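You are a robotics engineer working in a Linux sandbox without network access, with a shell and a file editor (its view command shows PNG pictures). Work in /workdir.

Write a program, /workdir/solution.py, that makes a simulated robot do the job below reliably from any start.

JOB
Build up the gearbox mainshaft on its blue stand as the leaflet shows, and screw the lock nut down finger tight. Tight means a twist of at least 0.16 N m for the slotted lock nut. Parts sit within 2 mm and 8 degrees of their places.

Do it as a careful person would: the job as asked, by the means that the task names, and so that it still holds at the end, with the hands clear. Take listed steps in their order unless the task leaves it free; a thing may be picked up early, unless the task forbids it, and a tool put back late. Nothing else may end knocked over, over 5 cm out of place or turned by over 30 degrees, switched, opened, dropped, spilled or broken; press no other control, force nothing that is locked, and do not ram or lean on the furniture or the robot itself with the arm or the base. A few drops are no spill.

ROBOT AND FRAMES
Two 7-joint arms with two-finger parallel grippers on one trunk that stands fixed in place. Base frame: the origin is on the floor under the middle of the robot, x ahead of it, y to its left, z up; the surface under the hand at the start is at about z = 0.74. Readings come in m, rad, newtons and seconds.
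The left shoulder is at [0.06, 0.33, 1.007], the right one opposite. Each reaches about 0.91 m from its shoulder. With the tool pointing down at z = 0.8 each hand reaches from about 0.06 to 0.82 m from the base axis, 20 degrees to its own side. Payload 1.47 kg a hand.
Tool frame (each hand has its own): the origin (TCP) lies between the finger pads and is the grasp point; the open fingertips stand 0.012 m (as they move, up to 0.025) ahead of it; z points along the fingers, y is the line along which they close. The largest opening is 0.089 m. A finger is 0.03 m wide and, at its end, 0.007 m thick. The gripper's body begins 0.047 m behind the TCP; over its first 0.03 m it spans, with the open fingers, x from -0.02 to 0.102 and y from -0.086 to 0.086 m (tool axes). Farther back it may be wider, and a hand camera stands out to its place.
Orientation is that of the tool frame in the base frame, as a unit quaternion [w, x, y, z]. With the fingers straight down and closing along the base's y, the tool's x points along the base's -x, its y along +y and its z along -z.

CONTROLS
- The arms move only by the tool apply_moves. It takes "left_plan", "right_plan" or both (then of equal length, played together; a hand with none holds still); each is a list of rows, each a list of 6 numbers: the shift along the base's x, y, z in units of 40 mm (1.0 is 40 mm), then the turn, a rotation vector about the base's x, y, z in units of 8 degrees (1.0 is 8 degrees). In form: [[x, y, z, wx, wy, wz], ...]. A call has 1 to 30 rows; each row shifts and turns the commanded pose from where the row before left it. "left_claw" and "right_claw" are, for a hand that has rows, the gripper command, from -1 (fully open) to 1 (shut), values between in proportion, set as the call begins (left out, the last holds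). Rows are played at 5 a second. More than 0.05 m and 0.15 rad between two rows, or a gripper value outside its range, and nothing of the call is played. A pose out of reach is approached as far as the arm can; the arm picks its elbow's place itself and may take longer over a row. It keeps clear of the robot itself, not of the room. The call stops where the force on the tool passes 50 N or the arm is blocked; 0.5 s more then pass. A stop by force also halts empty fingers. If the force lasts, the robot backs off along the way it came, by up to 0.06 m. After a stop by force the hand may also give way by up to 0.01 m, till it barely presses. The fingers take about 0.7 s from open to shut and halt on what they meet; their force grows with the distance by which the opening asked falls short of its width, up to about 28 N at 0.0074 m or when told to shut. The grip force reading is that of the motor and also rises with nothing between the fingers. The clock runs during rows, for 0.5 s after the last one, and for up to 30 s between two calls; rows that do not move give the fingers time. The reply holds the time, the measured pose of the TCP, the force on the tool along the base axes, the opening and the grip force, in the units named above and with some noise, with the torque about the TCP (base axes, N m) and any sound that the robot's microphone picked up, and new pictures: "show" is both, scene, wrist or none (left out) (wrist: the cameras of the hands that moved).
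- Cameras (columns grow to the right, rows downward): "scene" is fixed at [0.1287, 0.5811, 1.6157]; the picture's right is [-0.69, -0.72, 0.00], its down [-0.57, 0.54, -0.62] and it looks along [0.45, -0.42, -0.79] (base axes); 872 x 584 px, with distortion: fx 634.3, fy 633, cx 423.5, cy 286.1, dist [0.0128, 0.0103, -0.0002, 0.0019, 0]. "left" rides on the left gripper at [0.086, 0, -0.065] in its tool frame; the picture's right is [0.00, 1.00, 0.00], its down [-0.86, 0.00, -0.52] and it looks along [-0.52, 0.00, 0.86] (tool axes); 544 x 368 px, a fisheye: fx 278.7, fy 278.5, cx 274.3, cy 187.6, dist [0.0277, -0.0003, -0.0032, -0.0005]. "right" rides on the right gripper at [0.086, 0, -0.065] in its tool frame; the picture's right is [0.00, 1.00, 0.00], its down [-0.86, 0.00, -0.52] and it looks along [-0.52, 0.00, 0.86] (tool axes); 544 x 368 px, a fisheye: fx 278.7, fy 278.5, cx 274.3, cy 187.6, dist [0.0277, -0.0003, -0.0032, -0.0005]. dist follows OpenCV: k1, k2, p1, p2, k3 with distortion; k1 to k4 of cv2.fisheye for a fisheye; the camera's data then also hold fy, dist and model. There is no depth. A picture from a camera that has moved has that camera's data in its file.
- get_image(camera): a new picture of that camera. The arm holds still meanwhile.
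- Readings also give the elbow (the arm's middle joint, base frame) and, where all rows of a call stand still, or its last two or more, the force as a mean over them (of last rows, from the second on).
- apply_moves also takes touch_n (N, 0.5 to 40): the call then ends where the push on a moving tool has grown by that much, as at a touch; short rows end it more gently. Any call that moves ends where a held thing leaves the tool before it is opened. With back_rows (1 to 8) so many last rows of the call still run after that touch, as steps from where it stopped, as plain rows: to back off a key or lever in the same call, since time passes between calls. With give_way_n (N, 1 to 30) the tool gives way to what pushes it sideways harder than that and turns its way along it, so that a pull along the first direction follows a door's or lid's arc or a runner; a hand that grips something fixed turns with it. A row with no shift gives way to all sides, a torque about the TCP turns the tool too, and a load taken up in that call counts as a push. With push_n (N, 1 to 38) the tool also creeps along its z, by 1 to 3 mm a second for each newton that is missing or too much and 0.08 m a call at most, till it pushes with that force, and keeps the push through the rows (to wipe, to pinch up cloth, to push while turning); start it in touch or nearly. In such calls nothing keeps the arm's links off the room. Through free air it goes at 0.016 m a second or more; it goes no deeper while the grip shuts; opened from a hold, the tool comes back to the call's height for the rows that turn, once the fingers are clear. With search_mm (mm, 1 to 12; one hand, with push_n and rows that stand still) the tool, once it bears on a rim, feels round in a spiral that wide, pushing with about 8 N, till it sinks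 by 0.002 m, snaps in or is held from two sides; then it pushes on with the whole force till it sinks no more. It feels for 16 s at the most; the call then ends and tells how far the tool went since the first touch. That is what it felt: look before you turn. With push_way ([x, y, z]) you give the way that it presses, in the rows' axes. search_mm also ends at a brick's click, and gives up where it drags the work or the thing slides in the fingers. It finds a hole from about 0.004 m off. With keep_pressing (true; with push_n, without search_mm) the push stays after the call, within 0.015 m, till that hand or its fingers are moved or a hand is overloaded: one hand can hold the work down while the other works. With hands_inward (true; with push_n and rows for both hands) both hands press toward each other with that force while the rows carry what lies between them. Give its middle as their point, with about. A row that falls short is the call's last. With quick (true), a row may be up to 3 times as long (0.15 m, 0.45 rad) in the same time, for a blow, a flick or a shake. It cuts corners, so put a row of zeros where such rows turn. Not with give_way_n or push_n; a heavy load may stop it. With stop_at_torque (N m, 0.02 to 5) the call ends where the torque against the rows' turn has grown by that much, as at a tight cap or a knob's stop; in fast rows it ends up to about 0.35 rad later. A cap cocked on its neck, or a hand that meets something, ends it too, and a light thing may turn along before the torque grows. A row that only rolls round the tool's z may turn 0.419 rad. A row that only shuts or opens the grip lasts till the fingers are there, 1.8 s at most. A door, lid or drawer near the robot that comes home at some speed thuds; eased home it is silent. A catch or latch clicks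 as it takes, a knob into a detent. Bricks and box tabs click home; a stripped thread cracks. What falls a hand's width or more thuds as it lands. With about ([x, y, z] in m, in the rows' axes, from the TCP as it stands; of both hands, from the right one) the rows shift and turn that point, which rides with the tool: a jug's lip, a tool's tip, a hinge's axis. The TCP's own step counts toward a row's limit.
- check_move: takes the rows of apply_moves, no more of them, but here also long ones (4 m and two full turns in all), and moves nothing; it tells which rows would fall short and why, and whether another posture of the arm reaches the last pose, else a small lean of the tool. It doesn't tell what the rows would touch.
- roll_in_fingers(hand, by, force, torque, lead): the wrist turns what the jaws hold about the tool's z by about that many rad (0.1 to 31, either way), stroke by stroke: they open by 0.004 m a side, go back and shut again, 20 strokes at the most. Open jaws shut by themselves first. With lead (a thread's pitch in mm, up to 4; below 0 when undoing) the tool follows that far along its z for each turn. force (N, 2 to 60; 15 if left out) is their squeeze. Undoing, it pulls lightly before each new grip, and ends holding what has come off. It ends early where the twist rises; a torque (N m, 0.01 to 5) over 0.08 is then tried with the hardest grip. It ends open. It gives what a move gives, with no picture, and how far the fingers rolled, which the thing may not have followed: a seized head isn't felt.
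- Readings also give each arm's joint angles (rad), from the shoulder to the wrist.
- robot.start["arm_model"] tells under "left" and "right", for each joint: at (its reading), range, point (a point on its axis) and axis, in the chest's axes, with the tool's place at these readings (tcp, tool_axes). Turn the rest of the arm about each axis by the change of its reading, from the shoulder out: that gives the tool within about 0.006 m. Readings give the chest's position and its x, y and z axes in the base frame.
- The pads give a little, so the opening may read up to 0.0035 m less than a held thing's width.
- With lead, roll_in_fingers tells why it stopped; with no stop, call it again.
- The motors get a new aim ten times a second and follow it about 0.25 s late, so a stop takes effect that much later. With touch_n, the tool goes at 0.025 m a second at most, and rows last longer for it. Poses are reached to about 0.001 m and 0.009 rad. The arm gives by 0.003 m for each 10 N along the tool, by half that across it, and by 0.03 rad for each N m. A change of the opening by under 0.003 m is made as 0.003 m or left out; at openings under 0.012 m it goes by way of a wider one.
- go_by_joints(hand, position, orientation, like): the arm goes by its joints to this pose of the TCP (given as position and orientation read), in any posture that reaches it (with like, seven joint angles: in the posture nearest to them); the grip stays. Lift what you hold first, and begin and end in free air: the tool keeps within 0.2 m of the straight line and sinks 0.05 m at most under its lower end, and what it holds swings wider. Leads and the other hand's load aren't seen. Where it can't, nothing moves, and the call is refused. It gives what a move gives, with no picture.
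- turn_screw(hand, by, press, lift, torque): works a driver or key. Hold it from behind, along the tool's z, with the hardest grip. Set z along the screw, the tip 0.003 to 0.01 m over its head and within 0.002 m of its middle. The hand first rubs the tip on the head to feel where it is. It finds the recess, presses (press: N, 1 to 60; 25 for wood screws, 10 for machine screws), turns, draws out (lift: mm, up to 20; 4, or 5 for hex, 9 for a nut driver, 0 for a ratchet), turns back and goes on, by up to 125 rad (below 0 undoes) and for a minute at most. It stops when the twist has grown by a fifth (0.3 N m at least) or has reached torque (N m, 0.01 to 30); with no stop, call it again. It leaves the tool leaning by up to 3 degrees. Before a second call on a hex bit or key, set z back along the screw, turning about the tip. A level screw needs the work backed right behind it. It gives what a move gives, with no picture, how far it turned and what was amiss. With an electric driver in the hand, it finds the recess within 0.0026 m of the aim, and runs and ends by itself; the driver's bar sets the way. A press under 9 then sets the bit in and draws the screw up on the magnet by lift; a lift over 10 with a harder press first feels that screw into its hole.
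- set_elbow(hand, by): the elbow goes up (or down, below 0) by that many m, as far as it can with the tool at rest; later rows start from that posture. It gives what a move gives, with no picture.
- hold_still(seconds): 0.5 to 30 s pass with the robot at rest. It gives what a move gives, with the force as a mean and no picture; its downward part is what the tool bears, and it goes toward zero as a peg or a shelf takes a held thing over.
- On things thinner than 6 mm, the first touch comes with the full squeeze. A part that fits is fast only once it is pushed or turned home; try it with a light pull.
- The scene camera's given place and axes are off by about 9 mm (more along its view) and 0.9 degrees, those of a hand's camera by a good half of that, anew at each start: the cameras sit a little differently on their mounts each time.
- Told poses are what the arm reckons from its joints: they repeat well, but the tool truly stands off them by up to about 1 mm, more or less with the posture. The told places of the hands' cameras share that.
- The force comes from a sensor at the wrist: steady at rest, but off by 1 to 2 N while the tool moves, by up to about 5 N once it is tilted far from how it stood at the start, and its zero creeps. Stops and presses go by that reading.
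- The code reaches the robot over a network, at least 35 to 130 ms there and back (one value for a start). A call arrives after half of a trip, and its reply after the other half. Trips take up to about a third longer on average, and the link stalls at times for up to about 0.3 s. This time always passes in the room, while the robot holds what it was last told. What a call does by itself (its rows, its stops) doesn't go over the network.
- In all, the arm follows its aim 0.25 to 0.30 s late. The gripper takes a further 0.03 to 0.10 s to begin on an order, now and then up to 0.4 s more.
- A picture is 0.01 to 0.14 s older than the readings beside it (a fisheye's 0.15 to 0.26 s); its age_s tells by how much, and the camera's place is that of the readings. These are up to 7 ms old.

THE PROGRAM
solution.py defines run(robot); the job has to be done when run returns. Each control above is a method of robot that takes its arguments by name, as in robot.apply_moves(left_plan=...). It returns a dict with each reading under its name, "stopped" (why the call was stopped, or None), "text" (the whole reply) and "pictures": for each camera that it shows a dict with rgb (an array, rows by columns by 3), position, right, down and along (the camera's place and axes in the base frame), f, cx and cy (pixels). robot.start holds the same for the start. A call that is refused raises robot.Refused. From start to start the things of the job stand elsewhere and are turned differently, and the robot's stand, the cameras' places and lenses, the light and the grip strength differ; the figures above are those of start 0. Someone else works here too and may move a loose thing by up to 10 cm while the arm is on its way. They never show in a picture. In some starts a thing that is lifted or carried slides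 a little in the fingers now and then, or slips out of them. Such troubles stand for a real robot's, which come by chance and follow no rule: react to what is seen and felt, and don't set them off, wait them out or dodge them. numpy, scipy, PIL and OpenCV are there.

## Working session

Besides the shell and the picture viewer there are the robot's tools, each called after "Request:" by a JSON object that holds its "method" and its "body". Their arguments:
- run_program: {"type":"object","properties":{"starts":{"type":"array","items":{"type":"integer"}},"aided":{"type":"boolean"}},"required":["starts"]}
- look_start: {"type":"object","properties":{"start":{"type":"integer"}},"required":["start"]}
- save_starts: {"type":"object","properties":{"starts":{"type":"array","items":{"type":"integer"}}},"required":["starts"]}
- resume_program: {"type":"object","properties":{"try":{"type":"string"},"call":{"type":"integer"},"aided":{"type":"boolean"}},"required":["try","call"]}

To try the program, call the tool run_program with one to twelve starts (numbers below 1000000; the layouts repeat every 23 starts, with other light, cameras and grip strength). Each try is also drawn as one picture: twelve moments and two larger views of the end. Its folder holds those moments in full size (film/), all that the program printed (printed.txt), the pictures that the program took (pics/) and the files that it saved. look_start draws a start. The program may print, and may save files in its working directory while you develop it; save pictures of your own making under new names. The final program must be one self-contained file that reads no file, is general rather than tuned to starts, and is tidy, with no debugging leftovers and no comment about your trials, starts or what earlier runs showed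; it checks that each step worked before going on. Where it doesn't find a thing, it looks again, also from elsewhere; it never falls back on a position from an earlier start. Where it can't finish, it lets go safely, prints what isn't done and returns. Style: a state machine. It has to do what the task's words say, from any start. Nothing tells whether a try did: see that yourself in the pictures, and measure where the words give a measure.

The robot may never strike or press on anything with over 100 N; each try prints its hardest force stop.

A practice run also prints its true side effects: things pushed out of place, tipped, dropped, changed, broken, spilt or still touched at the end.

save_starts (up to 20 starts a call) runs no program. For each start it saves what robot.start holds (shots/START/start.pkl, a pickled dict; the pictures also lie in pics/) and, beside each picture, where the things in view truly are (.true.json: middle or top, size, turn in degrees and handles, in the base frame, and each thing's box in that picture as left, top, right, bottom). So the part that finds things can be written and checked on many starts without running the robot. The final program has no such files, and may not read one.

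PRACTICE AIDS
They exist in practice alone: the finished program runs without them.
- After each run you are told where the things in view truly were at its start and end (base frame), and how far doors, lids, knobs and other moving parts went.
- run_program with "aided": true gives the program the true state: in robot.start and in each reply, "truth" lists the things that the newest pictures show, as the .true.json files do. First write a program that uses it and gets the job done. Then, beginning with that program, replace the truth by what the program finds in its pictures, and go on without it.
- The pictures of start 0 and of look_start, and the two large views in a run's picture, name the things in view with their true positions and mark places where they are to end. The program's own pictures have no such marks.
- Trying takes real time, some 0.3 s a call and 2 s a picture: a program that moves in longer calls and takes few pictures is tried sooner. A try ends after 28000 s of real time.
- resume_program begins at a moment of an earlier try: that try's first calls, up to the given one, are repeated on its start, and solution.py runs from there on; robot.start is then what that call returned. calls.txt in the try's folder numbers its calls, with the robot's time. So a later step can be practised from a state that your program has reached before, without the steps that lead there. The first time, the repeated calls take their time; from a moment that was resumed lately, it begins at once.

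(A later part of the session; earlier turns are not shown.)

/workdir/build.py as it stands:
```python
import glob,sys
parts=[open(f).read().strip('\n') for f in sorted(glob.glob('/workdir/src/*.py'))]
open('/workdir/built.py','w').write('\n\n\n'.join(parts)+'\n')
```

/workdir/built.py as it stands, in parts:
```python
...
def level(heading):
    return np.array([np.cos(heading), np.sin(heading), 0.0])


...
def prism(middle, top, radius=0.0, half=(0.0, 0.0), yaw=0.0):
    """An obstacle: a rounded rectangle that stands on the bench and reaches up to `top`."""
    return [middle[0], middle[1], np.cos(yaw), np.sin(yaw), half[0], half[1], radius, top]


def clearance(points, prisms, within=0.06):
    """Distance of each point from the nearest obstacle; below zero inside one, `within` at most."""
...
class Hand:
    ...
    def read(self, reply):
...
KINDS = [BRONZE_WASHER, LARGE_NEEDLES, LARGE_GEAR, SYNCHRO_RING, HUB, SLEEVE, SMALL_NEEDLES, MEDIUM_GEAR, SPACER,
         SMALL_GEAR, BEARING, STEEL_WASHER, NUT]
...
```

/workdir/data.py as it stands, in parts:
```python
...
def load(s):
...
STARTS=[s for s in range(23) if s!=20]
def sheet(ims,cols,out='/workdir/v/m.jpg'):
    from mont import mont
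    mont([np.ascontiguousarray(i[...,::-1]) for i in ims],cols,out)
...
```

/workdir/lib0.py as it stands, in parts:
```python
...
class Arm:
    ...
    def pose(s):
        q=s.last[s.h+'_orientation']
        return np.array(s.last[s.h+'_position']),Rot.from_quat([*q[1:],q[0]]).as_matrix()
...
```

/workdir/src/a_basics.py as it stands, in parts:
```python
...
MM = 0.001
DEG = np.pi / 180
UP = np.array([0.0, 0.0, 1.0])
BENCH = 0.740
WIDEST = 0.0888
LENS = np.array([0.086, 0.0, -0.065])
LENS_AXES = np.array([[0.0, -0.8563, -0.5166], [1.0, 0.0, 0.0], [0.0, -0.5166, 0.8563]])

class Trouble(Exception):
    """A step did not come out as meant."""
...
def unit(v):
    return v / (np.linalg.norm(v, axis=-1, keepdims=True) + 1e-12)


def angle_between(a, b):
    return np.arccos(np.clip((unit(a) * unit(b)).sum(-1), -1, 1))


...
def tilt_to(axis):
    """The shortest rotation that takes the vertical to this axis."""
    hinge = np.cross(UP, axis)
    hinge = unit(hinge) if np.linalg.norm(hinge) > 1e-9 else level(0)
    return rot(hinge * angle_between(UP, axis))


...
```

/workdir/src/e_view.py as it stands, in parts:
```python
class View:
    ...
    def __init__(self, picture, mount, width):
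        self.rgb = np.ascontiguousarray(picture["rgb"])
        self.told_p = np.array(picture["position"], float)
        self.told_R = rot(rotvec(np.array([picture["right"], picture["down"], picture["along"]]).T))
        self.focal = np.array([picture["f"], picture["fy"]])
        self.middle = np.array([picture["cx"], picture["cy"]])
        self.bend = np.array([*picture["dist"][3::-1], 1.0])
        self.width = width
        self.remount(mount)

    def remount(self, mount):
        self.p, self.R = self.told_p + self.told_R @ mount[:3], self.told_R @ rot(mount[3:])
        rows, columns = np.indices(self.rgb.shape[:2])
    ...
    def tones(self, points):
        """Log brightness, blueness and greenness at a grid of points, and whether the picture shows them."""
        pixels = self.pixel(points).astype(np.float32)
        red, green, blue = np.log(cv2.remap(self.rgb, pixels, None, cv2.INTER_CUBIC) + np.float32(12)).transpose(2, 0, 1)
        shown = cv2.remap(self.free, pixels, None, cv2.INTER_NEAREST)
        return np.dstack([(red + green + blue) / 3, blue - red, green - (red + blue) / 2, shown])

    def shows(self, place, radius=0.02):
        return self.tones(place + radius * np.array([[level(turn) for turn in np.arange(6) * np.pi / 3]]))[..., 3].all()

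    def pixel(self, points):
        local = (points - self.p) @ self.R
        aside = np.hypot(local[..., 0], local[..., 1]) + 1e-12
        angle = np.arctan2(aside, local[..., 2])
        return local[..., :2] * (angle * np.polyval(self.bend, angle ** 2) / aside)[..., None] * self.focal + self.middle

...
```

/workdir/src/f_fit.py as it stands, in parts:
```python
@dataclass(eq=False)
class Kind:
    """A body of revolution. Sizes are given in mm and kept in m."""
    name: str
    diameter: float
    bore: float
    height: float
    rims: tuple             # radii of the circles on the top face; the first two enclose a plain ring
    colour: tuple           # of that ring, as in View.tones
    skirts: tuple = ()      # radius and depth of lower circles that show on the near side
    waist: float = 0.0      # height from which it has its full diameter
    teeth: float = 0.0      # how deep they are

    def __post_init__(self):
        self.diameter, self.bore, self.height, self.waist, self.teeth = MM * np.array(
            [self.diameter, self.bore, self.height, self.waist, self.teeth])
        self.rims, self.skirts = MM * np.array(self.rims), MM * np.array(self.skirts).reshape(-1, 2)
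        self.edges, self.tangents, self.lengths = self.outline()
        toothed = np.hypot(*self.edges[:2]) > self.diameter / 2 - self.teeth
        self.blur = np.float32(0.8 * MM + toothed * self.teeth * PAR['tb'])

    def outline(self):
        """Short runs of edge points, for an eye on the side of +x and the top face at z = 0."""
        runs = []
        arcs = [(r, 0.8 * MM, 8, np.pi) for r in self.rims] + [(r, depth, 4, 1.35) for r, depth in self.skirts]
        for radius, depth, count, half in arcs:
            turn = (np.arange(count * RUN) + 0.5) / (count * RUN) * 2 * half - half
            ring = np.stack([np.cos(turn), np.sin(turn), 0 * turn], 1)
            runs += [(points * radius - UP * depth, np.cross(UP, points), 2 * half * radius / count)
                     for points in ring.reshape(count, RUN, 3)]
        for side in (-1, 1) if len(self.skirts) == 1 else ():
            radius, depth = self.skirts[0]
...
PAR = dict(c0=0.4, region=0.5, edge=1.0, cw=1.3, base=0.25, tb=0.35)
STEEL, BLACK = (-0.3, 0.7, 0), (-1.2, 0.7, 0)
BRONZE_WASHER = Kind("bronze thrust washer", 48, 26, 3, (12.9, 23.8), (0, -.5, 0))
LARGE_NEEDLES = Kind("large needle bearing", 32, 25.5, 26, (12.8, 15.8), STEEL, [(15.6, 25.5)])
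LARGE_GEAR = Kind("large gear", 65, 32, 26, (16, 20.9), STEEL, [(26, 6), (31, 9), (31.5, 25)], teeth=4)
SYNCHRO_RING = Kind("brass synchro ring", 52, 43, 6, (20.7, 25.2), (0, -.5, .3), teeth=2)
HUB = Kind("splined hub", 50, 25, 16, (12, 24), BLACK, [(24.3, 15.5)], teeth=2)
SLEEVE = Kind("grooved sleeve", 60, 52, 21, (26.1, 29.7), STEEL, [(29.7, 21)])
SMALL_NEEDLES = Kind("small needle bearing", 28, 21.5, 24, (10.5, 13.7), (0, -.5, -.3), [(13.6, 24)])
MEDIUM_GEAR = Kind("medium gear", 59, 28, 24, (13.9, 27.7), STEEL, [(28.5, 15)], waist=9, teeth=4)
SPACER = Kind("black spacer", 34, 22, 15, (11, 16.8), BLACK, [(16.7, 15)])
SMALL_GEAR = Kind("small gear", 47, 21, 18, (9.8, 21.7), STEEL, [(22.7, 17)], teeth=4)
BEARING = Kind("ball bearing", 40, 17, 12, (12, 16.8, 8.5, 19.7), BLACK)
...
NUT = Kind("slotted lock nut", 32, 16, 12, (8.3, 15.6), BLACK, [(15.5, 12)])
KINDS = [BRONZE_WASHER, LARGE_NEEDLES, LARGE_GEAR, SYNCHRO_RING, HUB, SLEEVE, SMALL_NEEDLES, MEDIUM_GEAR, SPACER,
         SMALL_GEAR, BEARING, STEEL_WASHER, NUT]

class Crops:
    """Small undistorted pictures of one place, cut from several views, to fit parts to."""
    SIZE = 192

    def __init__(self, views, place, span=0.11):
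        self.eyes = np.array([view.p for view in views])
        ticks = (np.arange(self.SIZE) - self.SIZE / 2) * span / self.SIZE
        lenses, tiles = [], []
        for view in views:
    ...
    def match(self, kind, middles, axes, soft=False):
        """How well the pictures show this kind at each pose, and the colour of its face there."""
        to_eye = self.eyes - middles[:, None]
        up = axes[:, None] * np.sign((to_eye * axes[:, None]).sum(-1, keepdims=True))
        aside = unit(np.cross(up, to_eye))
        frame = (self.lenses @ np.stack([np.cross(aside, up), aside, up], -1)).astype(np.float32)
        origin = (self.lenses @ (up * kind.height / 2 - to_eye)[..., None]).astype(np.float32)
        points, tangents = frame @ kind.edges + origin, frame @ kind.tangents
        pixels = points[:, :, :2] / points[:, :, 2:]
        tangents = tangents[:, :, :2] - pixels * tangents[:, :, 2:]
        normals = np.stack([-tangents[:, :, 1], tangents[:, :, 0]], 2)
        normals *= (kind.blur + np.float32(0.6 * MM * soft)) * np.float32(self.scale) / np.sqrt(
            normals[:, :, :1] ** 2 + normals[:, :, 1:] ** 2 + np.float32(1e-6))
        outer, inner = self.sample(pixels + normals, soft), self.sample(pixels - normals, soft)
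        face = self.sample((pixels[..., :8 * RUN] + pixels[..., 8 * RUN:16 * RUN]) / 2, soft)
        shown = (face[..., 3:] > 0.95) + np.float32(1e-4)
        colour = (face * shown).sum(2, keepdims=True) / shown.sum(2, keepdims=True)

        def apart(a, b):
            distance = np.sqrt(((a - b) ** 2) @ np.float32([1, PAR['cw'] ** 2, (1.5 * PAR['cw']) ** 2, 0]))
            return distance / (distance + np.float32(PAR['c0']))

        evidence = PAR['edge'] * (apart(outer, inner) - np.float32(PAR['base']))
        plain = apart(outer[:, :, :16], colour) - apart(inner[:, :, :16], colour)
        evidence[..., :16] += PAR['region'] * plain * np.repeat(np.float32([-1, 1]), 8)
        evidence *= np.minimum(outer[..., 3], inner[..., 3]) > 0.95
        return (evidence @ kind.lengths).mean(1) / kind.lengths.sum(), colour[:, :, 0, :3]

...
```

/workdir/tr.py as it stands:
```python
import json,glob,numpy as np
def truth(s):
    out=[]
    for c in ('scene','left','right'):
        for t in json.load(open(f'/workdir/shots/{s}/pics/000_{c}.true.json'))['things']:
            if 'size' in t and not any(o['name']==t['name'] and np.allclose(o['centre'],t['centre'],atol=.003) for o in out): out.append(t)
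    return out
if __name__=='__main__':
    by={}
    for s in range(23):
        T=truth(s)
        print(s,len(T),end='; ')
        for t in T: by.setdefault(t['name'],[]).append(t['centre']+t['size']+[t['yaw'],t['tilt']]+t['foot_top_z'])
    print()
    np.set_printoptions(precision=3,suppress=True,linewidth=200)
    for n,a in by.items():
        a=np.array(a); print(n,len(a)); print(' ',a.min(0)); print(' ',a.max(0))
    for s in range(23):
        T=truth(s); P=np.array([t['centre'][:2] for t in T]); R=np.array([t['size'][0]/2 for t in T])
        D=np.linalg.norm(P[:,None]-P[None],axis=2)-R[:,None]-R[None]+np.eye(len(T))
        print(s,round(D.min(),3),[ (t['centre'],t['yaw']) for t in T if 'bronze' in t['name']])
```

View /workdir/v/m.jpg

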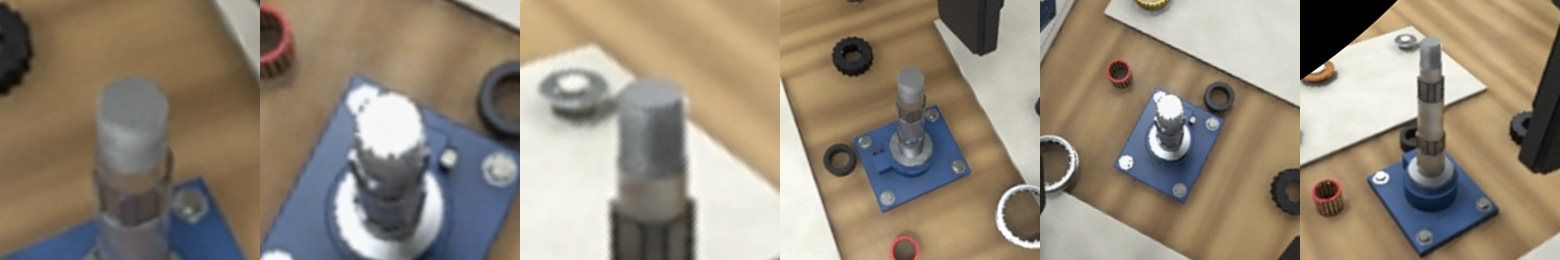

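```bash
cd /workdir; export OMP_NUM_THREADS=1; ulimit -v 2500000; python3 - <<'E'
s=open('/workdir/src/e_view.py').read()
s=s.replace("""        self.width = width
        self.remount(mount)
""","""        self.width = width
        tones = to_tones(self.rgb[::4, ::4]).reshape(-1, 3)
        self.wood = np.median(tones[tones[:, 1] <= max(-0.45, np.percentile(tones[:, 1], 3))], 0)
        self.remount(mount)
""")
s=s.replace('''        """Log brightness, blueness and greenness at a grid of points, and whether the picture shows them."""
        pixels = self.pixel(points).astype(np.float32)
        red, green, blue = np.log(cv2.remap(self.rgb, pixels, None, cv2.INTER_CUBIC) + np.float32(12)).transpose(2, 0, 1)
        shown = cv2.remap(self.free, pixels, None, cv2.INTER_NEAREST)
        return np.dstack([(red + green + blue) / 3, blue - red, green - (red + blue) / 2, shown])
''','''        """Tones at a grid of points, less those of the wooden bench, and whether the picture shows the points."""
        pixels = self.pixel(points).astype(np.float32)
        return np.dstack([to_tones(cv2.remap(self.rgb, pixels, None, cv2.INTER_CUBIC)) - self.wood,
                          cv2.remap(self.free, pixels, None, cv2.INTER_NEAREST)])
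''')
s='''def to_tones(rgb):
    """Brightness, blueness and greenness, all on a log scale."""
    red, green, blue = np.log(rgb + np.float32(12)).transpose(2, 0, 1)
    return np.dstack([(red + green + blue) / 3, blue - red, green - (red + blue) / 2])


'''+s
open('/workdir/src/e_view.py','w').write(s)

s=open('/workdir/src/a_basics.py').read()
s+='''

def maximise(score, spread, rounds=9, count=120):
    """Cross-entropy search round the origin. `score` gets many trials at once and whether to be coarse."""
    random = np.random.default_rng(0)
    mean, cover = np.zeros(len(spread)), np.diag(spread)
    for turn in range(rounds):
        trials = mean + random.standard_normal((count * (1 if turn else 3), len(mean))) @ cover.T
        trials[0] = mean
        scores = score(trials, turn < rounds / 2)
        best = np.argsort(-scores)[:count // 10]
        weights = np.log((len(best) + 1) / np.arange(1, len(best) + 1))
        mean = weights @ trials[best] / weights.sum()
        cover = np.linalg.cholesky(0.8 * np.cov(trials[best].T) + 0.2 * cover @ cover.T + 1e-14 * np.eye(len(mean)))
    return scores[best[0]], trials[best[0]]
'''
open('/workdir/src/a_basics.py','w').write(s)

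s=open('/workdir/src/f_fit.py').read()
s=s.replace("STEEL, BLACK = (-0.3, 0.7, 0), (-1.2, 0.7, 0)","BRIGHT, GREY, BLACK = (0.1, 0.48, -0.06), (-0.25, 0.53, -0.07), (-0.7, 0.53, -0.07)")
s=s.replace("(0, -.5, 0))","(0, -0.44, 0.03))").replace("(0, -.5, .3)","(0.2, -0.15, 0.14)").replace("(0, -.5, -.3)","(-0.2, -0.28, -0.38)")
s=s.replace("(13.9, 27.7), STEEL","(13.9, 27.7), GREY").replace("(9.8, 21.7), STEEL","(9.8, 21.7), GREY").replace("STEEL,","BRIGHT,").replace("STEEL)","BRIGHT)")
s=s.replace("KINDS = [","SHAFT_TIP = Kind(\"shaft tip\", 15, 0, 18, (2, 7.3), BRIGHT, [(7.5, 17)])\nKINDS = [")
s=s.replace('''        """How well the pictures show this kind at each pose, and the colour of its face there."""''','''        """How well the pictures show this kind at each pose."""''')
a=s.index("        return (evidence @ kind.lengths)")
s=s[:a]+'''        strange = (((colour[:, :, 0, :3] - kind.colour) / [0.5, 0.14, 0.06]) ** 2).sum(-1)
        return ((evidence @ kind.lengths) / kind.lengths.sum() - 0.25 * strange / (strange + 8)).mean(1)

    def fit(self, part, shift, tilt, prior=None, rounds=9):
        """The best pose near that of the part, about as far off as `shift` and `tilt`."""
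        across = tilt_to(part.axis)[:, :2].T

        def poses(trials):
            axes = unit(part.axis + trials[..., 3:] @ across)
            return part.middle + trials[..., :3] + (part.axis - axes) * part.kind.height / 2, axes

        def score(trials, soft):
            return self.match(part.kind, *poses(trials), soft) + (prior(part.kind, *poses(trials)) if prior else 0)

        value, best = maximise(score, [*np.broadcast_to(shift, 3), tilt, tilt], rounds)
        return Part(part.kind, *poses(best), value)
'''
s=s.replace('''class Crops:''','''@dataclass(eq=False)
class Part:
    kind: Kind
    middle: np.ndarray
    axis: np.ndarray
    score: float = 0.0

    @property
    def foot(self):
        return self.middle - self.axis * self.kind.height / 2

    @property
    def tilt(self):
        return angle_between(self.axis, UP)


def lowest(kind, middles, axes):
    """Height of the lowest point of a part."""
    upright = abs(axes[..., 2])
    aslant = np.sqrt(np.maximum(1 - upright ** 2, 0))
    rim = (kind.height / 2 - kind.waist) * upright + kind.diameter / 2 * aslant
    return middles[..., 2] - np.maximum(rim, kind.height / 2 * upright + (kind.diameter / 2 - kind.waist) * aslant)


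def resting(kind, middles, axes):
    """Favours poses in which a part rests on the bench, on a board or, if it is thin, on a peg."""
    low = lowest(kind, middles, axes)
    return -((low - np.clip(low, BENCH - MM, PEG_SEAT if kind.height < 8 * MM else BOARD)) / 0.012) ** 2


class Crops:''')
open('/workdir/src/f_fit.py','w').write(s)
s=open('/workdir/src/a_basics.py').read()
s=s.replace("BENCH = 0.740\n","BENCH = 0.740\nBOARD = BENCH + 0.008\nPEG_SEAT = BENCH + 0.018\n")
open('/workdir/src/a_basics.py','w').write(s)
E
cat > src/g_chart.py <<'E'
CELL = 0.002
CORNER = np.array([0.21, -0.60])
GRID = CORNER + CELL * np.moveaxis(np.indices((420, 780)), 0, -1)


def mosaic(views, height):
    """The median tones of all views on a level plane, and how many views show each cell."""
    points = np.dstack([GRID, np.full(GRID.shape[:2], height)])
    layers = np.full((len(views), *points.shape), np.inf, np.float16)
    for layer, view in zip(layers, views):
        tones = view.tones(points)
        shown = (tones[..., 3] > 0) & (np.linalg.norm(points - view.p, axis=-1) < 0.56)
        layer[shown] = tones[shown, :3]
    count = np.isfinite(layers[..., 0]).sum(0)
    layers.sort(0)
    middle = sum(np.take_along_axis(layers, (np.maximum(count - k, 0) // 2)[None, ..., None], 0)[0] for k in (0, 1))
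    return np.where(count[..., None] > 0, middle.astype(np.float32) / 2, 0), count


def look_up(chart, places):
    cells = np.moveaxis((places[..., :2] - CORNER) / CELL, -1, 0)
    return ndimage.map_coordinates(chart, cells, order=1, mode="nearest")


def find_rectangle(chart, half, top, allowed):
    """The prism of about this size along whose outline the chart steps up the most."""
    along = np.linspace(-0.9, 0.9, 16)
    outline = np.vstack([np.stack([along * 0 + side, along][::order], 1) for side in (-1, 1) for order in (-1, 1)])
    normals = np.trunc(outline)

    def step(x, y, yaw, a, b, reach):
        ends = (outline * np.stack([a, b], 1)[:, None] + reach * np.array([-normals, normals])[:, None]) @ [1, 1j]
        ends = ends * np.exp(1j * yaw)[:, None] + (x + 1j * y)[:, None]
        inner, outer = look_up(chart, np.stack([ends.real, ends.imag], -1))
        return (inner - outer).mean(1)

    places = GRID[::5, ::5][allowed[::5, ::5] & (ndimage.uniform_filter(chart, int(min(half) / CELL))[::5, ::5] > 0.6)]
    if not len(places):
        raise Trouble("the stand or a board is not in sight")
    trials = np.array([(x, y, yaw, *half) for x, y in places for yaw in np.arange(-90, 90, 10) * DEG])
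    start = trials[np.argmax(np.hstack([step(*some.T, 0.014) for some in np.array_split(trials, 20)]))]
    change = maximise(lambda trials, soft: step(*(start + trials).T, 0.006 if soft else 0.002),
                      [0.005, 0.005, 0.06, 0.003, 0.003], 12)[1]
    x, y, yaw, a, b = start + change
    return prism((x, y), top, half=(a, b), yaw=yaw)


def beside(obstacle):
    """Distance of each cell from the outline of a prism."""
    return clearance(np.dstack([GRID, np.zeros(GRID.shape[:2])]), [obstacle], 2.0)


class Bench:
    """What stands on the bench, as far as the views show it."""

    def __init__(self, views):
        tones, count = mosaic(views, BOARD)
        self.plate = find_rectangle(np.clip(tones[..., 1] / 0.25 - 2.4, 0, 1), (0.045, 0.052), BENCH + 0.014,
                                    (count > 1) & (GRID[..., 0] < 0.8))
        pale = np.clip(tones[..., 1] / 0.3 - 0.3, 0, 1)
        stand = beside(self.plate)
        self.boards = [find_rectangle(pale, (0.15, 0.098), BOARD, (stand < 0.3) & (GRID[..., 0] < 0.75)
                                      & (side * (GRID[..., 1] - self.plate[1]) > 0.1)) for side in (-1, 1)]
        boards = np.minimum(*map(beside, self.boards))
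        foreign = ndimage.binary_opening((pale > 0.5) & (boards > 0.006) & (stand > 0.006), np.ones((5, 5)))
        labels, number = ndimage.label(ndimage.binary_fill_holes(foreign))
        large = ndimage.sum(foreign, labels, np.arange(number + 1)) * CELL ** 2 > 0.007
        remote = ndimage.minimum(stand, labels, np.arange(number + 1)) > 0.42
        self.tall = ndimage.binary_opening((large | remote)[labels] & (labels > 0), np.ones((9, 9)))
        self.tones, self.count = tones, count
        white = np.median(tones[boards < -0.01], 0)
        odd = 0
        for tones in tones, mosaic(views, BENCH + 0.023)[0]:
            from_wood, from_board = (np.linalg.norm((tones - ground) * scale, axis=-1)
                                     for ground, scale in ((0, [0.8, 2.5, 5]), (white, [1.6, 2.5, 5])))
            odd = odd + np.clip(np.minimum(from_wood + (boards < -0.012), from_board + (boards > 0.012)) - 0.2, 0, 0.7)
        self.odd = np.float32(odd * ~self.tall * (stand > 0.004) * (stand < 0.5))

    def sites(self):
        """Places where something round stands out from the wood or the board."""
        radius = np.hypot(*np.mgrid[-22:23, -22:23]) * CELL
        response = 0
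        for size in 0.016, 0.024, 0.031:
            body, around = (radius < size) & (radius > 0.45 * size), (radius > size + 0.004) & (radius < size + 0.011)
            response = np.maximum(response, cv2.filter2D(self.odd, -1, body / body.sum() - 0.7 * around / around.sum()))
        peaks = (response == ndimage.maximum_filter(response, 13)) & (response > 0.08)
        return GRID[peaks][np.argsort(-response[peaks])], np.sort(response[peaks])[::-1]
E
python3 build.py; cat > t10.py <<'E'
from data import *
ims=[]
for s in map(int,sys.argv[1:]):
    d=load(s); t0=time.process_time(); B=Bench(d['survey']); S,r=B.sites(); dt=time.process_time()-t0
    im=np.clip(np.exp(B.tones[...,:1]+np.stack([-B.tones[...,1]/2,B.tones[...,2],B.tones[...,1]/2],-1))*[150,115,75]-12,0,255).astype(np.uint8)
    im[B.tall]//=3; o=np.repeat((B.odd*180).astype(np.uint8)[...,None],3,2)
    for b in B.boards+[B.plate]: im[abs(beside(b))<.001]=(255,0,0)
    for p in S: cv2.circle(o,tuple(int(v) for v in ((p-CORNER)/CELL)[::-1]),2,(255,0,0),-1)
    T=np.array([t['centre'][:2] for t in d['parts']]); D=np.linalg.norm(T[:,None]-S[None],axis=2)
    e=[]
    for t in d['others']:
        if 'board' in t['name']:
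            b=min(B.boards,key=lambda b:abs(b[1]-t['centre'][1])); e+=[*(np.array(b[:2])-t['centre'][:2])*1e3,np.arctan2(b[3],b[2])/DEG-t['yaw']-90,b[4]*2e3,b[5]*2e3]
    print(s,round(dt,1),len(S),'n',len(T),'maxd',D.min(1).max().round(3),d['parts'][D.min(1).argmax()]['name'],'minresp',r[D.argmin(1)].min().round(2),'rank',D.argmin(1).max(),np.round(B.plate[:6],3),np.round(e,0))
    ims+=[im[::-1,::-1],o[::-1,::-1]]
sheet(ims[:6],2)
E
timeout 500 python3 t10.py 5 10 16 0 1 2 3 4 6 7 8 9 11 12 13 14 15 17 18 19 21 22
```

```text
5 1.7 120 n 14 maxd 0.008 steel washer minresp 0.43 rank 33 [0.641 0.078 0.964 0.264 0.038 0.047] [ -1.   2.   0. 300. 191.  -1.  -1.  -1. 300. 203.]
10 1.7 113 n 14 maxd 0.004 large gear minresp 0.59 rank 22 [0.64  0.178 0.944 0.331 0.039 0.045] [  1.   1.   0. 300. 190.  -0.  -1.  -0. 300. 201.]
16 1.6 122 n 14 maxd 0.017 brass synchro ring minresp 0.47 rank 36 [0.639 0.176 0.961 0.277 0.039 0.047] [ -2.  -0.   1. 302. 191.  -1.  -0.  -0. 302. 202.]
0 1.7 94 n 14 maxd 0.003 brass synchro ring minresp 0.63 rank 22 [ 0.639  0.177  1.    -0.016  0.045  0.053] [  0.  -0.   0. 300. 190.  -1.  -2.  -1. 298. 202.]
1 1.7 164 n 14 maxd 0.007 medium gear minresp 0.56 rank 21 [ 0.638  0.127  1.    -0.001  0.046  0.053] [ -0.   1.  -1. 301. 196.  -1.   0.   0. 301. 205.]
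2 1.7 107 n 14 maxd 0.004 splined hub minresp 0.64 rank 20 [0.64  0.175 1.    0.002 0.044 0.055] [  2.  -0.  -0. 299. 189.  -0.  -0.  -1. 301. 201.]
3 1.7 117 n 14 maxd 0.005 brass synchro ring minresp 0.32 rank 40 [ 0.639  0.178  0.958 -0.286  0.037  0.046] [ -2.  -1.   0. 301. 195.  -1.  -0.  -1. 301. 199.]
4 1.6 111 n 14 maxd 0.006 slotted lock nut minresp 0.68 rank 17 [0.64  0.127 0.951 0.309 0.039 0.045] [  2.  -0.   1. 298. 190.  -1.  -1.   0. 301. 200.]
6 1.7 105 n 14 maxd 0.005 medium gear minresp 0.64 rank 18 [0.64  0.077 1.    0.003 0.044 0.053] [  0.   1.   0. 300. 191.   0.   0.  -1. 299. 199.]
7 1.6 115 n 14 maxd 0.004 medium gear minresp 0.36 rank 33 [0.64  0.17  1.    0.012 0.044 0.047] [  1.   0.   1. 301. 191.   1.  -3.  -0. 298. 199.]
8 1.6 134 n 14 maxd 0.003 brass synchro ring minresp 0.6 rank 22 [0.64  0.276 1.    0.005 0.044 0.054] [ -0.   1.  -0. 300. 193.  -0.  -2.   1. 300. 201.]
9 1.6 107 n 14 maxd 0.018 brass synchro ring minresp 0.48 rank 27 [ 0.641  0.128  0.976 -0.219  0.039  0.048] [  0.  -0.  -0. 302. 193.   0.  -1.  -0. 303. 200.]
11 1.6 109 n 14 maxd 0.009 steel washer minresp 0.38 rank 34 [0.64  0.077 0.953 0.304 0.039 0.045] [ -1.   0.   1. 301. 191.  -1.  -2.   1. 301. 203.]
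12 1.6 94 n 14 maxd 0.003 grooved sleeve minresp 0.58 rank 22 [ 0.64   0.227  0.959 -0.282  0.04   0.046] [  0.  -1.   1. 300. 191.   3.  -1.  -0. 302. 200.]
13 1.6 106 n 14 maxd 0.009 slotted lock nut minresp 0.59 rank 25 [ 0.64   0.227  0.954 -0.299  0.04   0.044] [  1.   0.  -0. 298. 189.   0.  -2.   0. 298. 199.]
14 1.6 118 n 14 maxd 0.005 steel washer minresp 0.38 rank 35 [ 0.64   0.127  0.954 -0.299  0.039  0.045] [  0.   0.   0. 301. 190.   1.  -1.   0. 303. 200.]
15 1.6 112 n 14 maxd 0.006 steel washer minresp 0.49 rank 28 [ 0.639  0.077  0.944 -0.329  0.039  0.045] [ -0.   0.  -0. 300. 190.  -1.  -1.  -0. 300. 201.]
17 1.7 109 n 14 maxd 0.004 brass synchro ring minresp 0.48 rank 31 [0.641 0.178 0.97  0.244 0.037 0.048] [ -1.   1.   1. 301. 192.  -0.  -1.   0. 298. 200.]
18 1.7 100 n 14 maxd 0.008 splined hub minresp 0.59 rank 25 [ 0.64   0.225  1.    -0.027  0.045  0.051] [  0.  -1.   0. 300. 192.  -1.  -2.  -1. 298. 200.]
19 1.6 96 n 14 maxd 0.017 brass synchro ring minresp 0.56 rank 26 [0.64  0.225 1.    0.01  0.044 0.055] [ -1.   1.  -0. 300. 192.   1.  -1.  -1. 301. 201.]
21 1.7 105 n 14 maxd 0.018 brass synchro ring minresp 0.57 rank 23 [0.632 0.074 1.    0.016 0.038 0.054] [ -1.   1.   0. 300. 191.  -0.   0.  -0. 300. 202.]
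22 1.7 131 n 14 maxd 0.006 grooved sleeve minresp 0.41 rank 37 [0.64  0.178 0.95  0.311 0.039 0.046] [ -0.   0.  -0. 300. 191.  -0.  -1.  -0. 299. 200.]
```

View /workdir/v/m.jpg

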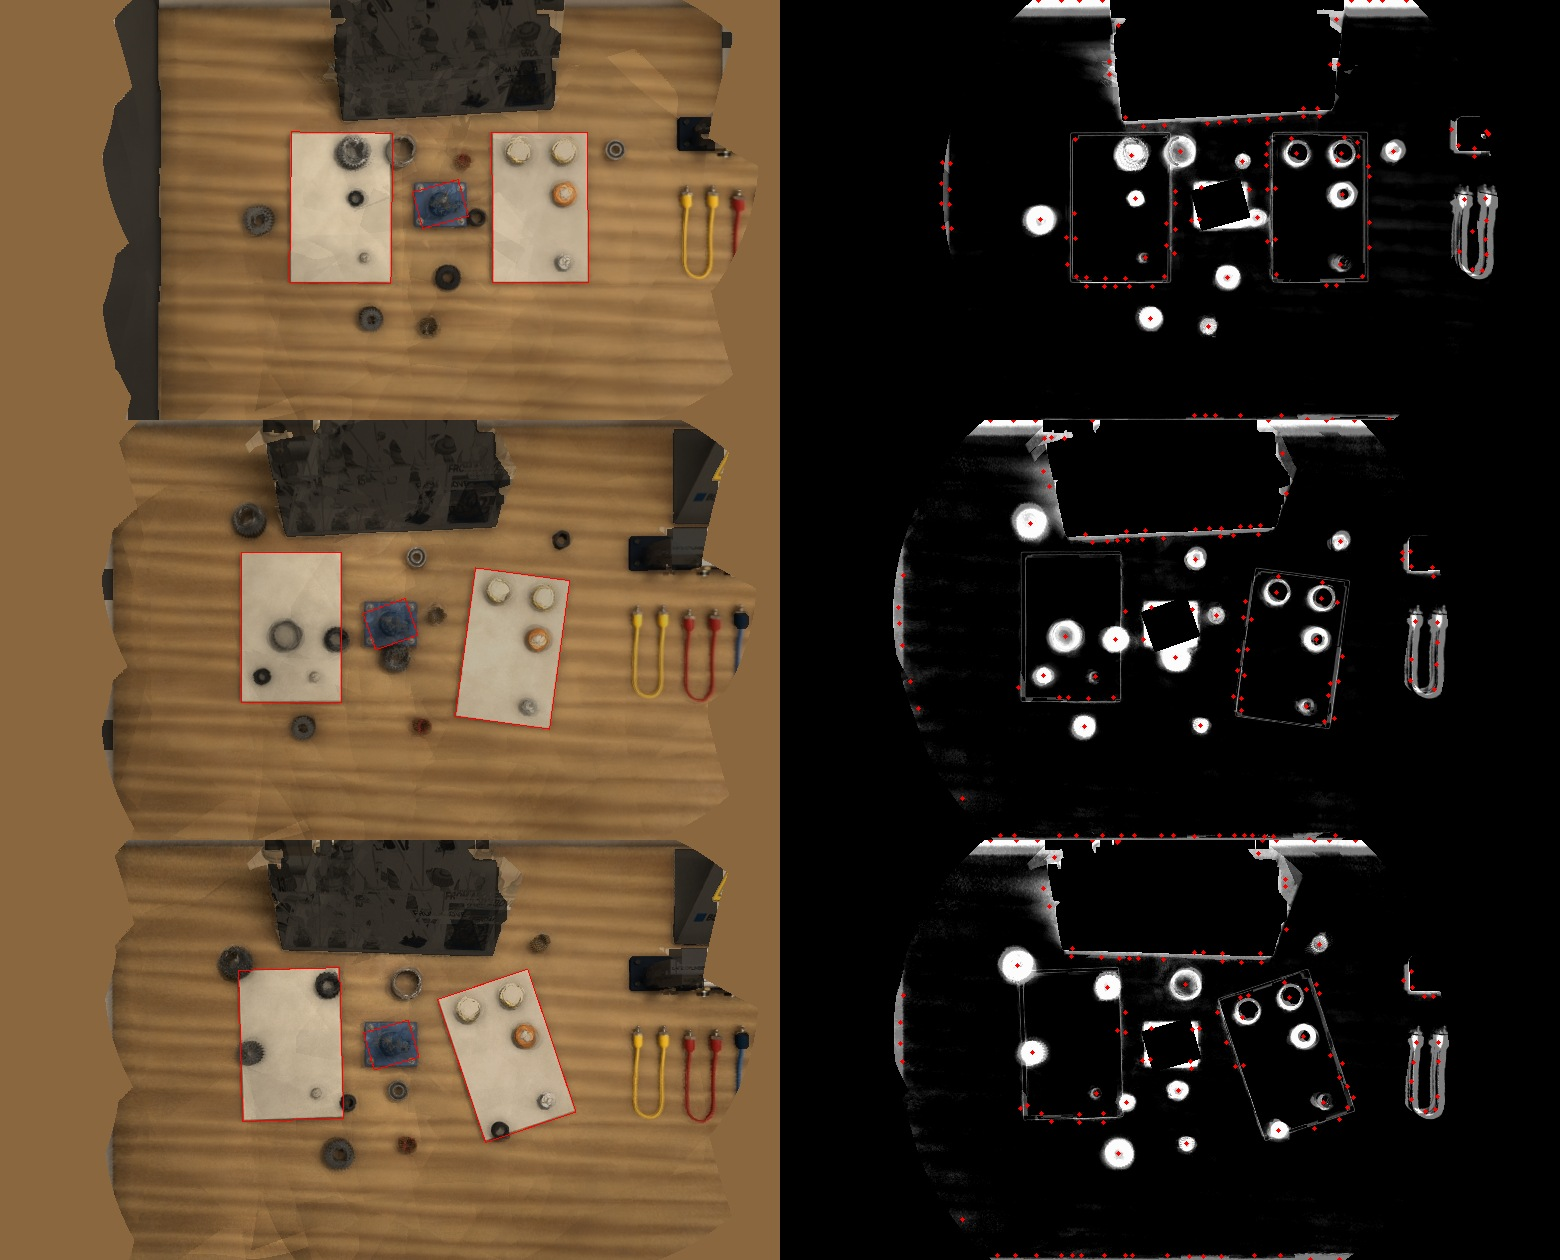

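```bash
cd /workdir; export OMP_NUM_THREADS=1; ulimit -v 2500000; python3 - <<'E'
s=open('/workdir/src/g_chart.py').read()
s=s.replace("""        self.plate = find_rectangle(np.clip(tones[..., 1] / 0.25 - 2.4, 0, 1), (0.045, 0.052), BENCH + 0.014,
                                    (count > 1) & (GRID[..., 0] < 0.8))
""","""        blue = ndimage.grey_closing(np.clip(tones[..., 1] / 0.25 - 2.4, 0, 1), 11)
        self.plate = find_rectangle(blue, (0.045, 0.052), BENCH + 0.014, (count > 1) & (GRID[..., 0] < 0.8))
""")
s=s.replace("""        self.odd = np.float32(odd * ~self.tall * (stand > 0.004) * (stand < 0.5))
""","""        open_bench = ~ndimage.binary_dilation(self.tall, iterations=4) & (stand > 0.002) & (stand < 0.52)
        self.odd = np.float32(odd * open_bench * (abs(GRID[..., 0] - 0.6) < 0.37))
""")
a=s.index("        radius = np.hypot(*np.mgrid")
s=s[:a]+'''        radius = np.hypot(*np.mgrid[-22:23, -22:23]) * CELL
        found = []
        for inner, outer in (0.007, 0.016), (0.011, 0.024), (0.020, 0.027), (0.016, 0.031):
            body, around = (radius > inner) & (radius < outer), (radius > outer + 0.004) & (radius < outer + 0.011)
            response = cv2.filter2D(self.odd, -1, body / body.sum() - 0.7 * around / around.sum())
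            peaks = (response == ndimage.maximum_filter(response, 15)) & (response > 0.2)
            found += zip(response[peaks], GRID[peaks])
        sites = []
        for _, place in sorted(found, key=lambda site: -site[0]):
            if all(np.linalg.norm(place - other) > 0.009 for other in sites):
                sites.append(place)
        return sites


def guesses(kind, place):
    """Poses from which to start the search for a part at this place."""
    foot = PEG_SEAT - 0.004 if kind.height < 8 * MM else BENCH + 0.004
    poses = [(foot + kind.height / 2, UP)]
    if kind.height > 0.7 * kind.diameter:
        poses += [(BENCH + 0.003 + kind.diameter / 2, level(heading)) for heading in np.arange(4) * np.pi / 4]
    return [Part(kind, np.array([*place[:2], z]), axis) for z, axis in poses]


def candidates(views, place, kinds):
    """The best fit of each kind near this place."""
    middle = np.array([*place[:2], BENCH + 0.02])
    views = sorted((view for view in views if view.shows(middle)), key=lambda view: np.linalg.norm(view.p - middle))
    if len(views) < 2:
        return []
    crops = Crops(views[:5], middle)
    return [max((crops.fit(guess, 0.004, 0.17, resting) for guess in guesses(kind, place)), key=lambda part: part.score)
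            for kind in kinds]
'''
open('/workdir/src/g_chart.py','w').write(s)
E
python3 build.py; cat > t11.py <<'E'
from data import *
for s in STARTS[int(sys.argv[1])::2]:
    d=load(s); t0=time.process_time(); B=Bench(d['survey']); S=B.sites()
    C=[candidates(d['survey'],p,KINDS) for p in S]; dt=time.process_time()-t0
    T=np.array([t['centre'][:2] for t in d['parts']]); D=np.linalg.norm(T[:,None]-np.array(S)[None],axis=2)
    print(s,round(dt,1),len(S),D.min(1).max().round(3),d['parts'][D.min(1).argmax()]['name'],np.round(B.plate[:6],3))
    pickle.dump(([{k:v for k,v in t.items() if k!='views'} for t in d['parts']],[[(KINDS.index(p.kind),p.middle,p.axis,p.score) for p in c] for c in C if c]),open(f'cache/cand{s}.pkl','wb'))
E
(timeout 560 python3 t11.py 0 > o1.txt 2>&1 &  timeout 560 python3 t11.py 1 > o2.txt 2>&1; wait); cat o1.txt o2.txt
cat > t12.py <<'E'
from data import *
N=[k.name for k in KINDS]; own={n:[] for n in N}; other={}; none={n:[] for n in N}
for s in STARTS:
    T,C=pickle.load(open(f'cache/cand{s}.pkl','rb')); C=[c for cs in C for c in cs]
    for t in T:
        for i,n in enumerate(N):
            near=[c[3] for c in C if c[0]==i and np.linalg.norm(c[1][:2]-t['centre'][:2])<(.005 if n==t['name'] else .025)]
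            v=max(near,default=-1)
            (own[n] if n==t['name'] else other.setdefault((n,t['name']),[])).append(v)
    for i,n in enumerate(N): none[n].append(max([c[3] for c in C if c[0]==i and min(np.linalg.norm(c[1][:2]-t['centre'][:2]) for t in T)>.025],default=-1))
for n in N:
    o=sorted([(max(v),np.median(v),k[1]) for k,v in other.items() if k[0]==n])[::-1][:3]
    print(n.ljust(22),np.sort(own[n])[[0,1,2,len(own[n])//2]].round(2),'none',np.percentile(none[n],[50,100]).round(2),[(round(a,2).item(),round(b,2).item(),c[:12]) for a,b,c in o])
E
python3 t12.py
```

```text
0 47.9 82 0.003 slotted lock nut [ 0.64   0.177  1.    -0.     0.044  0.051]
2 49.8 90 0.004 splined hub [0.64  0.178 1.    0.    0.044 0.052]
4 47.5 94 0.006 slotted lock nut [ 0.639  0.127  1.    -0.     0.043  0.051]
6 36.7 74 0.005 medium gear [ 0.64   0.077  1.    -0.001  0.044  0.051]
8 36.7 63 0.005 large gear [ 0.64   0.277  1.    -0.     0.042  0.051]
10 39.1 76 0.004 large gear [0.642 0.178 1.    0.005 0.042 0.052]
12 40.9 67 0.003 grooved sleeve [ 0.64   0.228  1.    -0.     0.044  0.052]
14 52.4 86 0.005 steel washer [ 0.639  0.127  1.    -0.001  0.043  0.051]
16 45.6 87 0.005 steel washer [0.64  0.177 1.    0.001 0.044 0.051]
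18 40.0 67 0.008 splined hub [ 0.641  0.225  1.    -0.002  0.043  0.051]
21 34.1 70 0.003 grooved sleeve [ 0.638  0.076  1.    -0.03   0.043  0.052]
1 65.4 115 0.006 medium gear [0.64  0.129 1.    0.005 0.044 0.054]
3 48.9 85 0.006 large gear [ 0.639  0.177  1.    -0.001  0.043  0.051]
5 40.2 77 0.007 steel washer [0.639 0.078 1.    0.002 0.043 0.052]
7 38.9 76 0.005 grooved sleeve [0.64  0.175 1.    0.    0.044 0.049]
9 47.7 93 0.004 steel washer [ 0.641  0.127  1.    -0.013  0.044  0.052]
11 43.3 81 0.006 medium gear [ 0.639  0.077  1.    -0.     0.043  0.051]
13 47.4 70 0.009 slotted lock nut [ 0.639  0.227  1.    -0.     0.043  0.051]
15 48.0 87 0.006 steel washer [ 0.64   0.075  1.    -0.009  0.043  0.049]
17 38.5 76 0.004 large gear [ 0.641  0.177  1.    -0.     0.043  0.051]
19 40.4 69 0.004 large gear [ 0.639  0.227  1.    -0.     0.043  0.051]
22 45.3 84 0.006 grooved sleeve [ 0.637  0.177  1.    -0.005  0.041  0.051]
bronze thrust washer   [0.23 0.27 0.3  0.36] none [0.08 0.26] [(0.16, 0.07, 'splined hub'), (0.02, -0.04, 'grooved slee'), (-0.01, -0.09, 'brass synchr')]
large needle bearing   [0.08 0.16 0.17 0.28] none [-0.01  0.12] [(0.18, 0.13, 'large gear'), (0.14, 0.08, 'ball bearing'), (0.14, 0.04, 'black spacer')]
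large gear             [0.19 0.21 0.21 0.26] none [-0.06  0.02] [(0.09, 0.05, 'grooved slee'), (0.08, 0.04, 'medium gear'), (0.06, 0.01, 'splined hub')]
brass synchro ring     [0.25 0.26 0.27 0.38] none [0.16 0.34] [(0.19, 0.16, 'bronze thrus'), (0.14, 0.08, 'grooved slee'), (0.11, 0.07, 'splined hub')]
splined hub            [0.34 0.34 0.34 0.4 ] none [-0.02  0.07] [(0.25, 0.19, 'bronze thrus'), (0.23, 0.18, 'small gear'), (0.21, 0.15, 'medium gear')]
grooved sleeve         [0.11 0.12 0.12 0.21] none [-0.09  0.02] [(0.11, 0.06, 'medium gear'), (0.1, 0.05, 'large gear'), (0.03, -0.01, 'brass synchr')]
small needle bearing   [0.16 0.19 0.22 0.32] none [-0.07  0.05] [(0.06, 0.01, 'large needle'), (0.05, 0.03, 'bronze thrus'), (0.03, -0.03, 'medium gear')]
medium gear            [0.23 0.26 0.27 0.42] none [0.03 0.11] [(0.24, 0.22, 'large gear'), (0.2, 0.13, 'splined hub'), (0.18, 0.15, 'grooved slee')]
black spacer           [0.2  0.23 0.23 0.3 ] none [-0.05  0.03] [(0.32, 0.23, 'ball bearing'), (0.2, 0.15, 'large needle'), (0.18, 0.07, 'slotted lock')]
small gear             [0.27 0.29 0.3  0.42] none [0.05 0.11] [(0.41, 0.35, 'splined hub'), (0.31, 0.22, 'brass synchr'), (0.23, 0.2, 'bronze thrus')]
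ball bearing           [0.18 0.2  0.21 0.3 ] none [0.03 0.18] [(0.2, 0.16, 'black spacer'), (0.12, 0.05, 'slotted lock'), (0.12, 0.08, 'large needle')]
steel washer           [0.04 0.05 0.05 0.13] none [0.13 0.28] [(0.32, 0.26, 'slotted lock'), (0.3, 0.24, 'ball bearing'), (0.24, 0.19, 'black spacer')]
slotted lock nut       [0.21 0.22 0.23 0.29] none [-0.03  0.04] [(0.28, 0.23, 'black spacer'), (0.24, 0.19, 'ball bearing'), (0.16, 0.08, 'large gear')]
```

```bash
cd /workdir; export OMP_NUM_THREADS=1; ulimit -v 2500000; python3 - <<'E'
s=open('/workdir/src/g_chart.py').read()
a=s.index("        odd = 0\n"); b=s.index("        open_bench")
s=s[:a]+'''        odd = 0
        for tones in tones, mosaic(views, BENCH + 0.023)[0]:
            share = np.where(abs(boards) < 0.012, np.clip(tones[..., 1] / white[1], 0, 1), boards < 0)[..., None]
            apart = np.linalg.norm((tones - share * white) * ([0.8, 2.5, 5] + share * [1, 0, 0]), axis=-1)
            odd = odd + np.clip(apart - 0.18, 0, 0.6)
'''+s[b:]
a=s.index("        radius = np.hypot(*np.mgrid"); b=s.index("def guesses")
s=s[:a]+'''        x, y = np.mgrid[-22:23, -22:23] * CELL
        radius, sector = np.hypot(x, y), np.arctan2(y, x) // (np.pi / 3) % 6
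        response = 0
        for inner, outer in (0.006, 0.016), (0.011, 0.024), (0.019, 0.028), (0.016, 0.031):
            body, around = (radius > inner) & (radius < outer), (radius > outer + 0.004) & (radius < outer + 0.011)
            sectors = np.sort([cv2.filter2D(self.odd, -1, body * (sector == k) / body.sum() * 6) for k in range(6)], 0)
            inside = 0.5 * sectors.mean(0) + 0.5 * sectors[:2].mean(0)
            response = np.maximum(response, inside - 0.6 * cv2.filter2D(self.odd, -1, around / around.sum()))
        peaks = (response == ndimage.maximum_filter(response, 15)) & (response > 0.15)
        self.response = response
        return GRID[peaks][np.argsort(-response[peaks])][:36]


'''+s[b:]
open('/workdir/src/g_chart.py','w').write(s)
s=open('t10.py').read()
s=s.replace("S,r=B.sites();","S=B.sites(); r=look_up(B.response,S);").replace(",np.round(B.plate[:6],3),np.round(e,0))",")")
open('t10.py','w').write(s)
E
python3 build.py; timeout 500 python3 t10.py 3 1 11 5 10 16 0 2 4 6 7 8 9 12 13 14 15 17 18 19 21 22
```

```text
3 2.0 34 n 14 maxd 0.006 large gear minresp 0.25 rank 27
1 1.9 36 n 14 maxd 0.006 medium gear minresp 0.54 rank 13
11 1.9 27 n 14 maxd 0.014 steel washer minresp 0.32 rank 23
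5 1.9 26 n 14 maxd 0.014 steel washer minresp 0.35 rank 18
10 1.9 31 n 14 maxd 0.007 large gear minresp 0.65 rank 13
16 2.0 30 n 14 maxd 0.01 steel washer minresp 0.35 rank 22
0 1.9 29 n 14 maxd 0.004 slotted lock nut minresp 0.77 rank 13
2 2.0 36 n 14 maxd 0.004 splined hub minresp 0.71 rank 13
4 2.0 28 n 14 maxd 0.006 slotted lock nut minresp 0.75 rank 13
6 2.0 23 n 14 maxd 0.006 slotted lock nut minresp 0.68 rank 13
7 1.9 35 n 14 maxd 0.009 steel washer minresp 0.28 rank 24
8 1.9 27 n 14 maxd 0.005 large gear minresp 0.72 rank 13
9 1.9 32 n 14 maxd 0.01 steel washer minresp 0.47 rank 15
12 2.0 22 n 14 maxd 0.003 medium gear minresp 0.56 rank 14
13 2.0 26 n 14 maxd 0.009 slotted lock nut minresp 0.65 rank 13
14 2.0 25 n 14 maxd 0.012 steel washer minresp 0.32 rank 21
15 1.9 26 n 14 maxd 0.012 steel washer minresp 0.38 rank 17
17 1.9 29 n 14 maxd 0.006 steel washer minresp 0.45 rank 17
18 1.9 25 n 14 maxd 0.008 splined hub minresp 0.64 rank 13
19 1.8 26 n 14 maxd 0.006 large gear minresp 0.58 rank 13
21 1.9 25 n 14 maxd 0.005 slotted lock nut minresp 0.54 rank 14
22 1.9 36 n 14 maxd 0.009 steel washer minresp 0.3 rank 25
```

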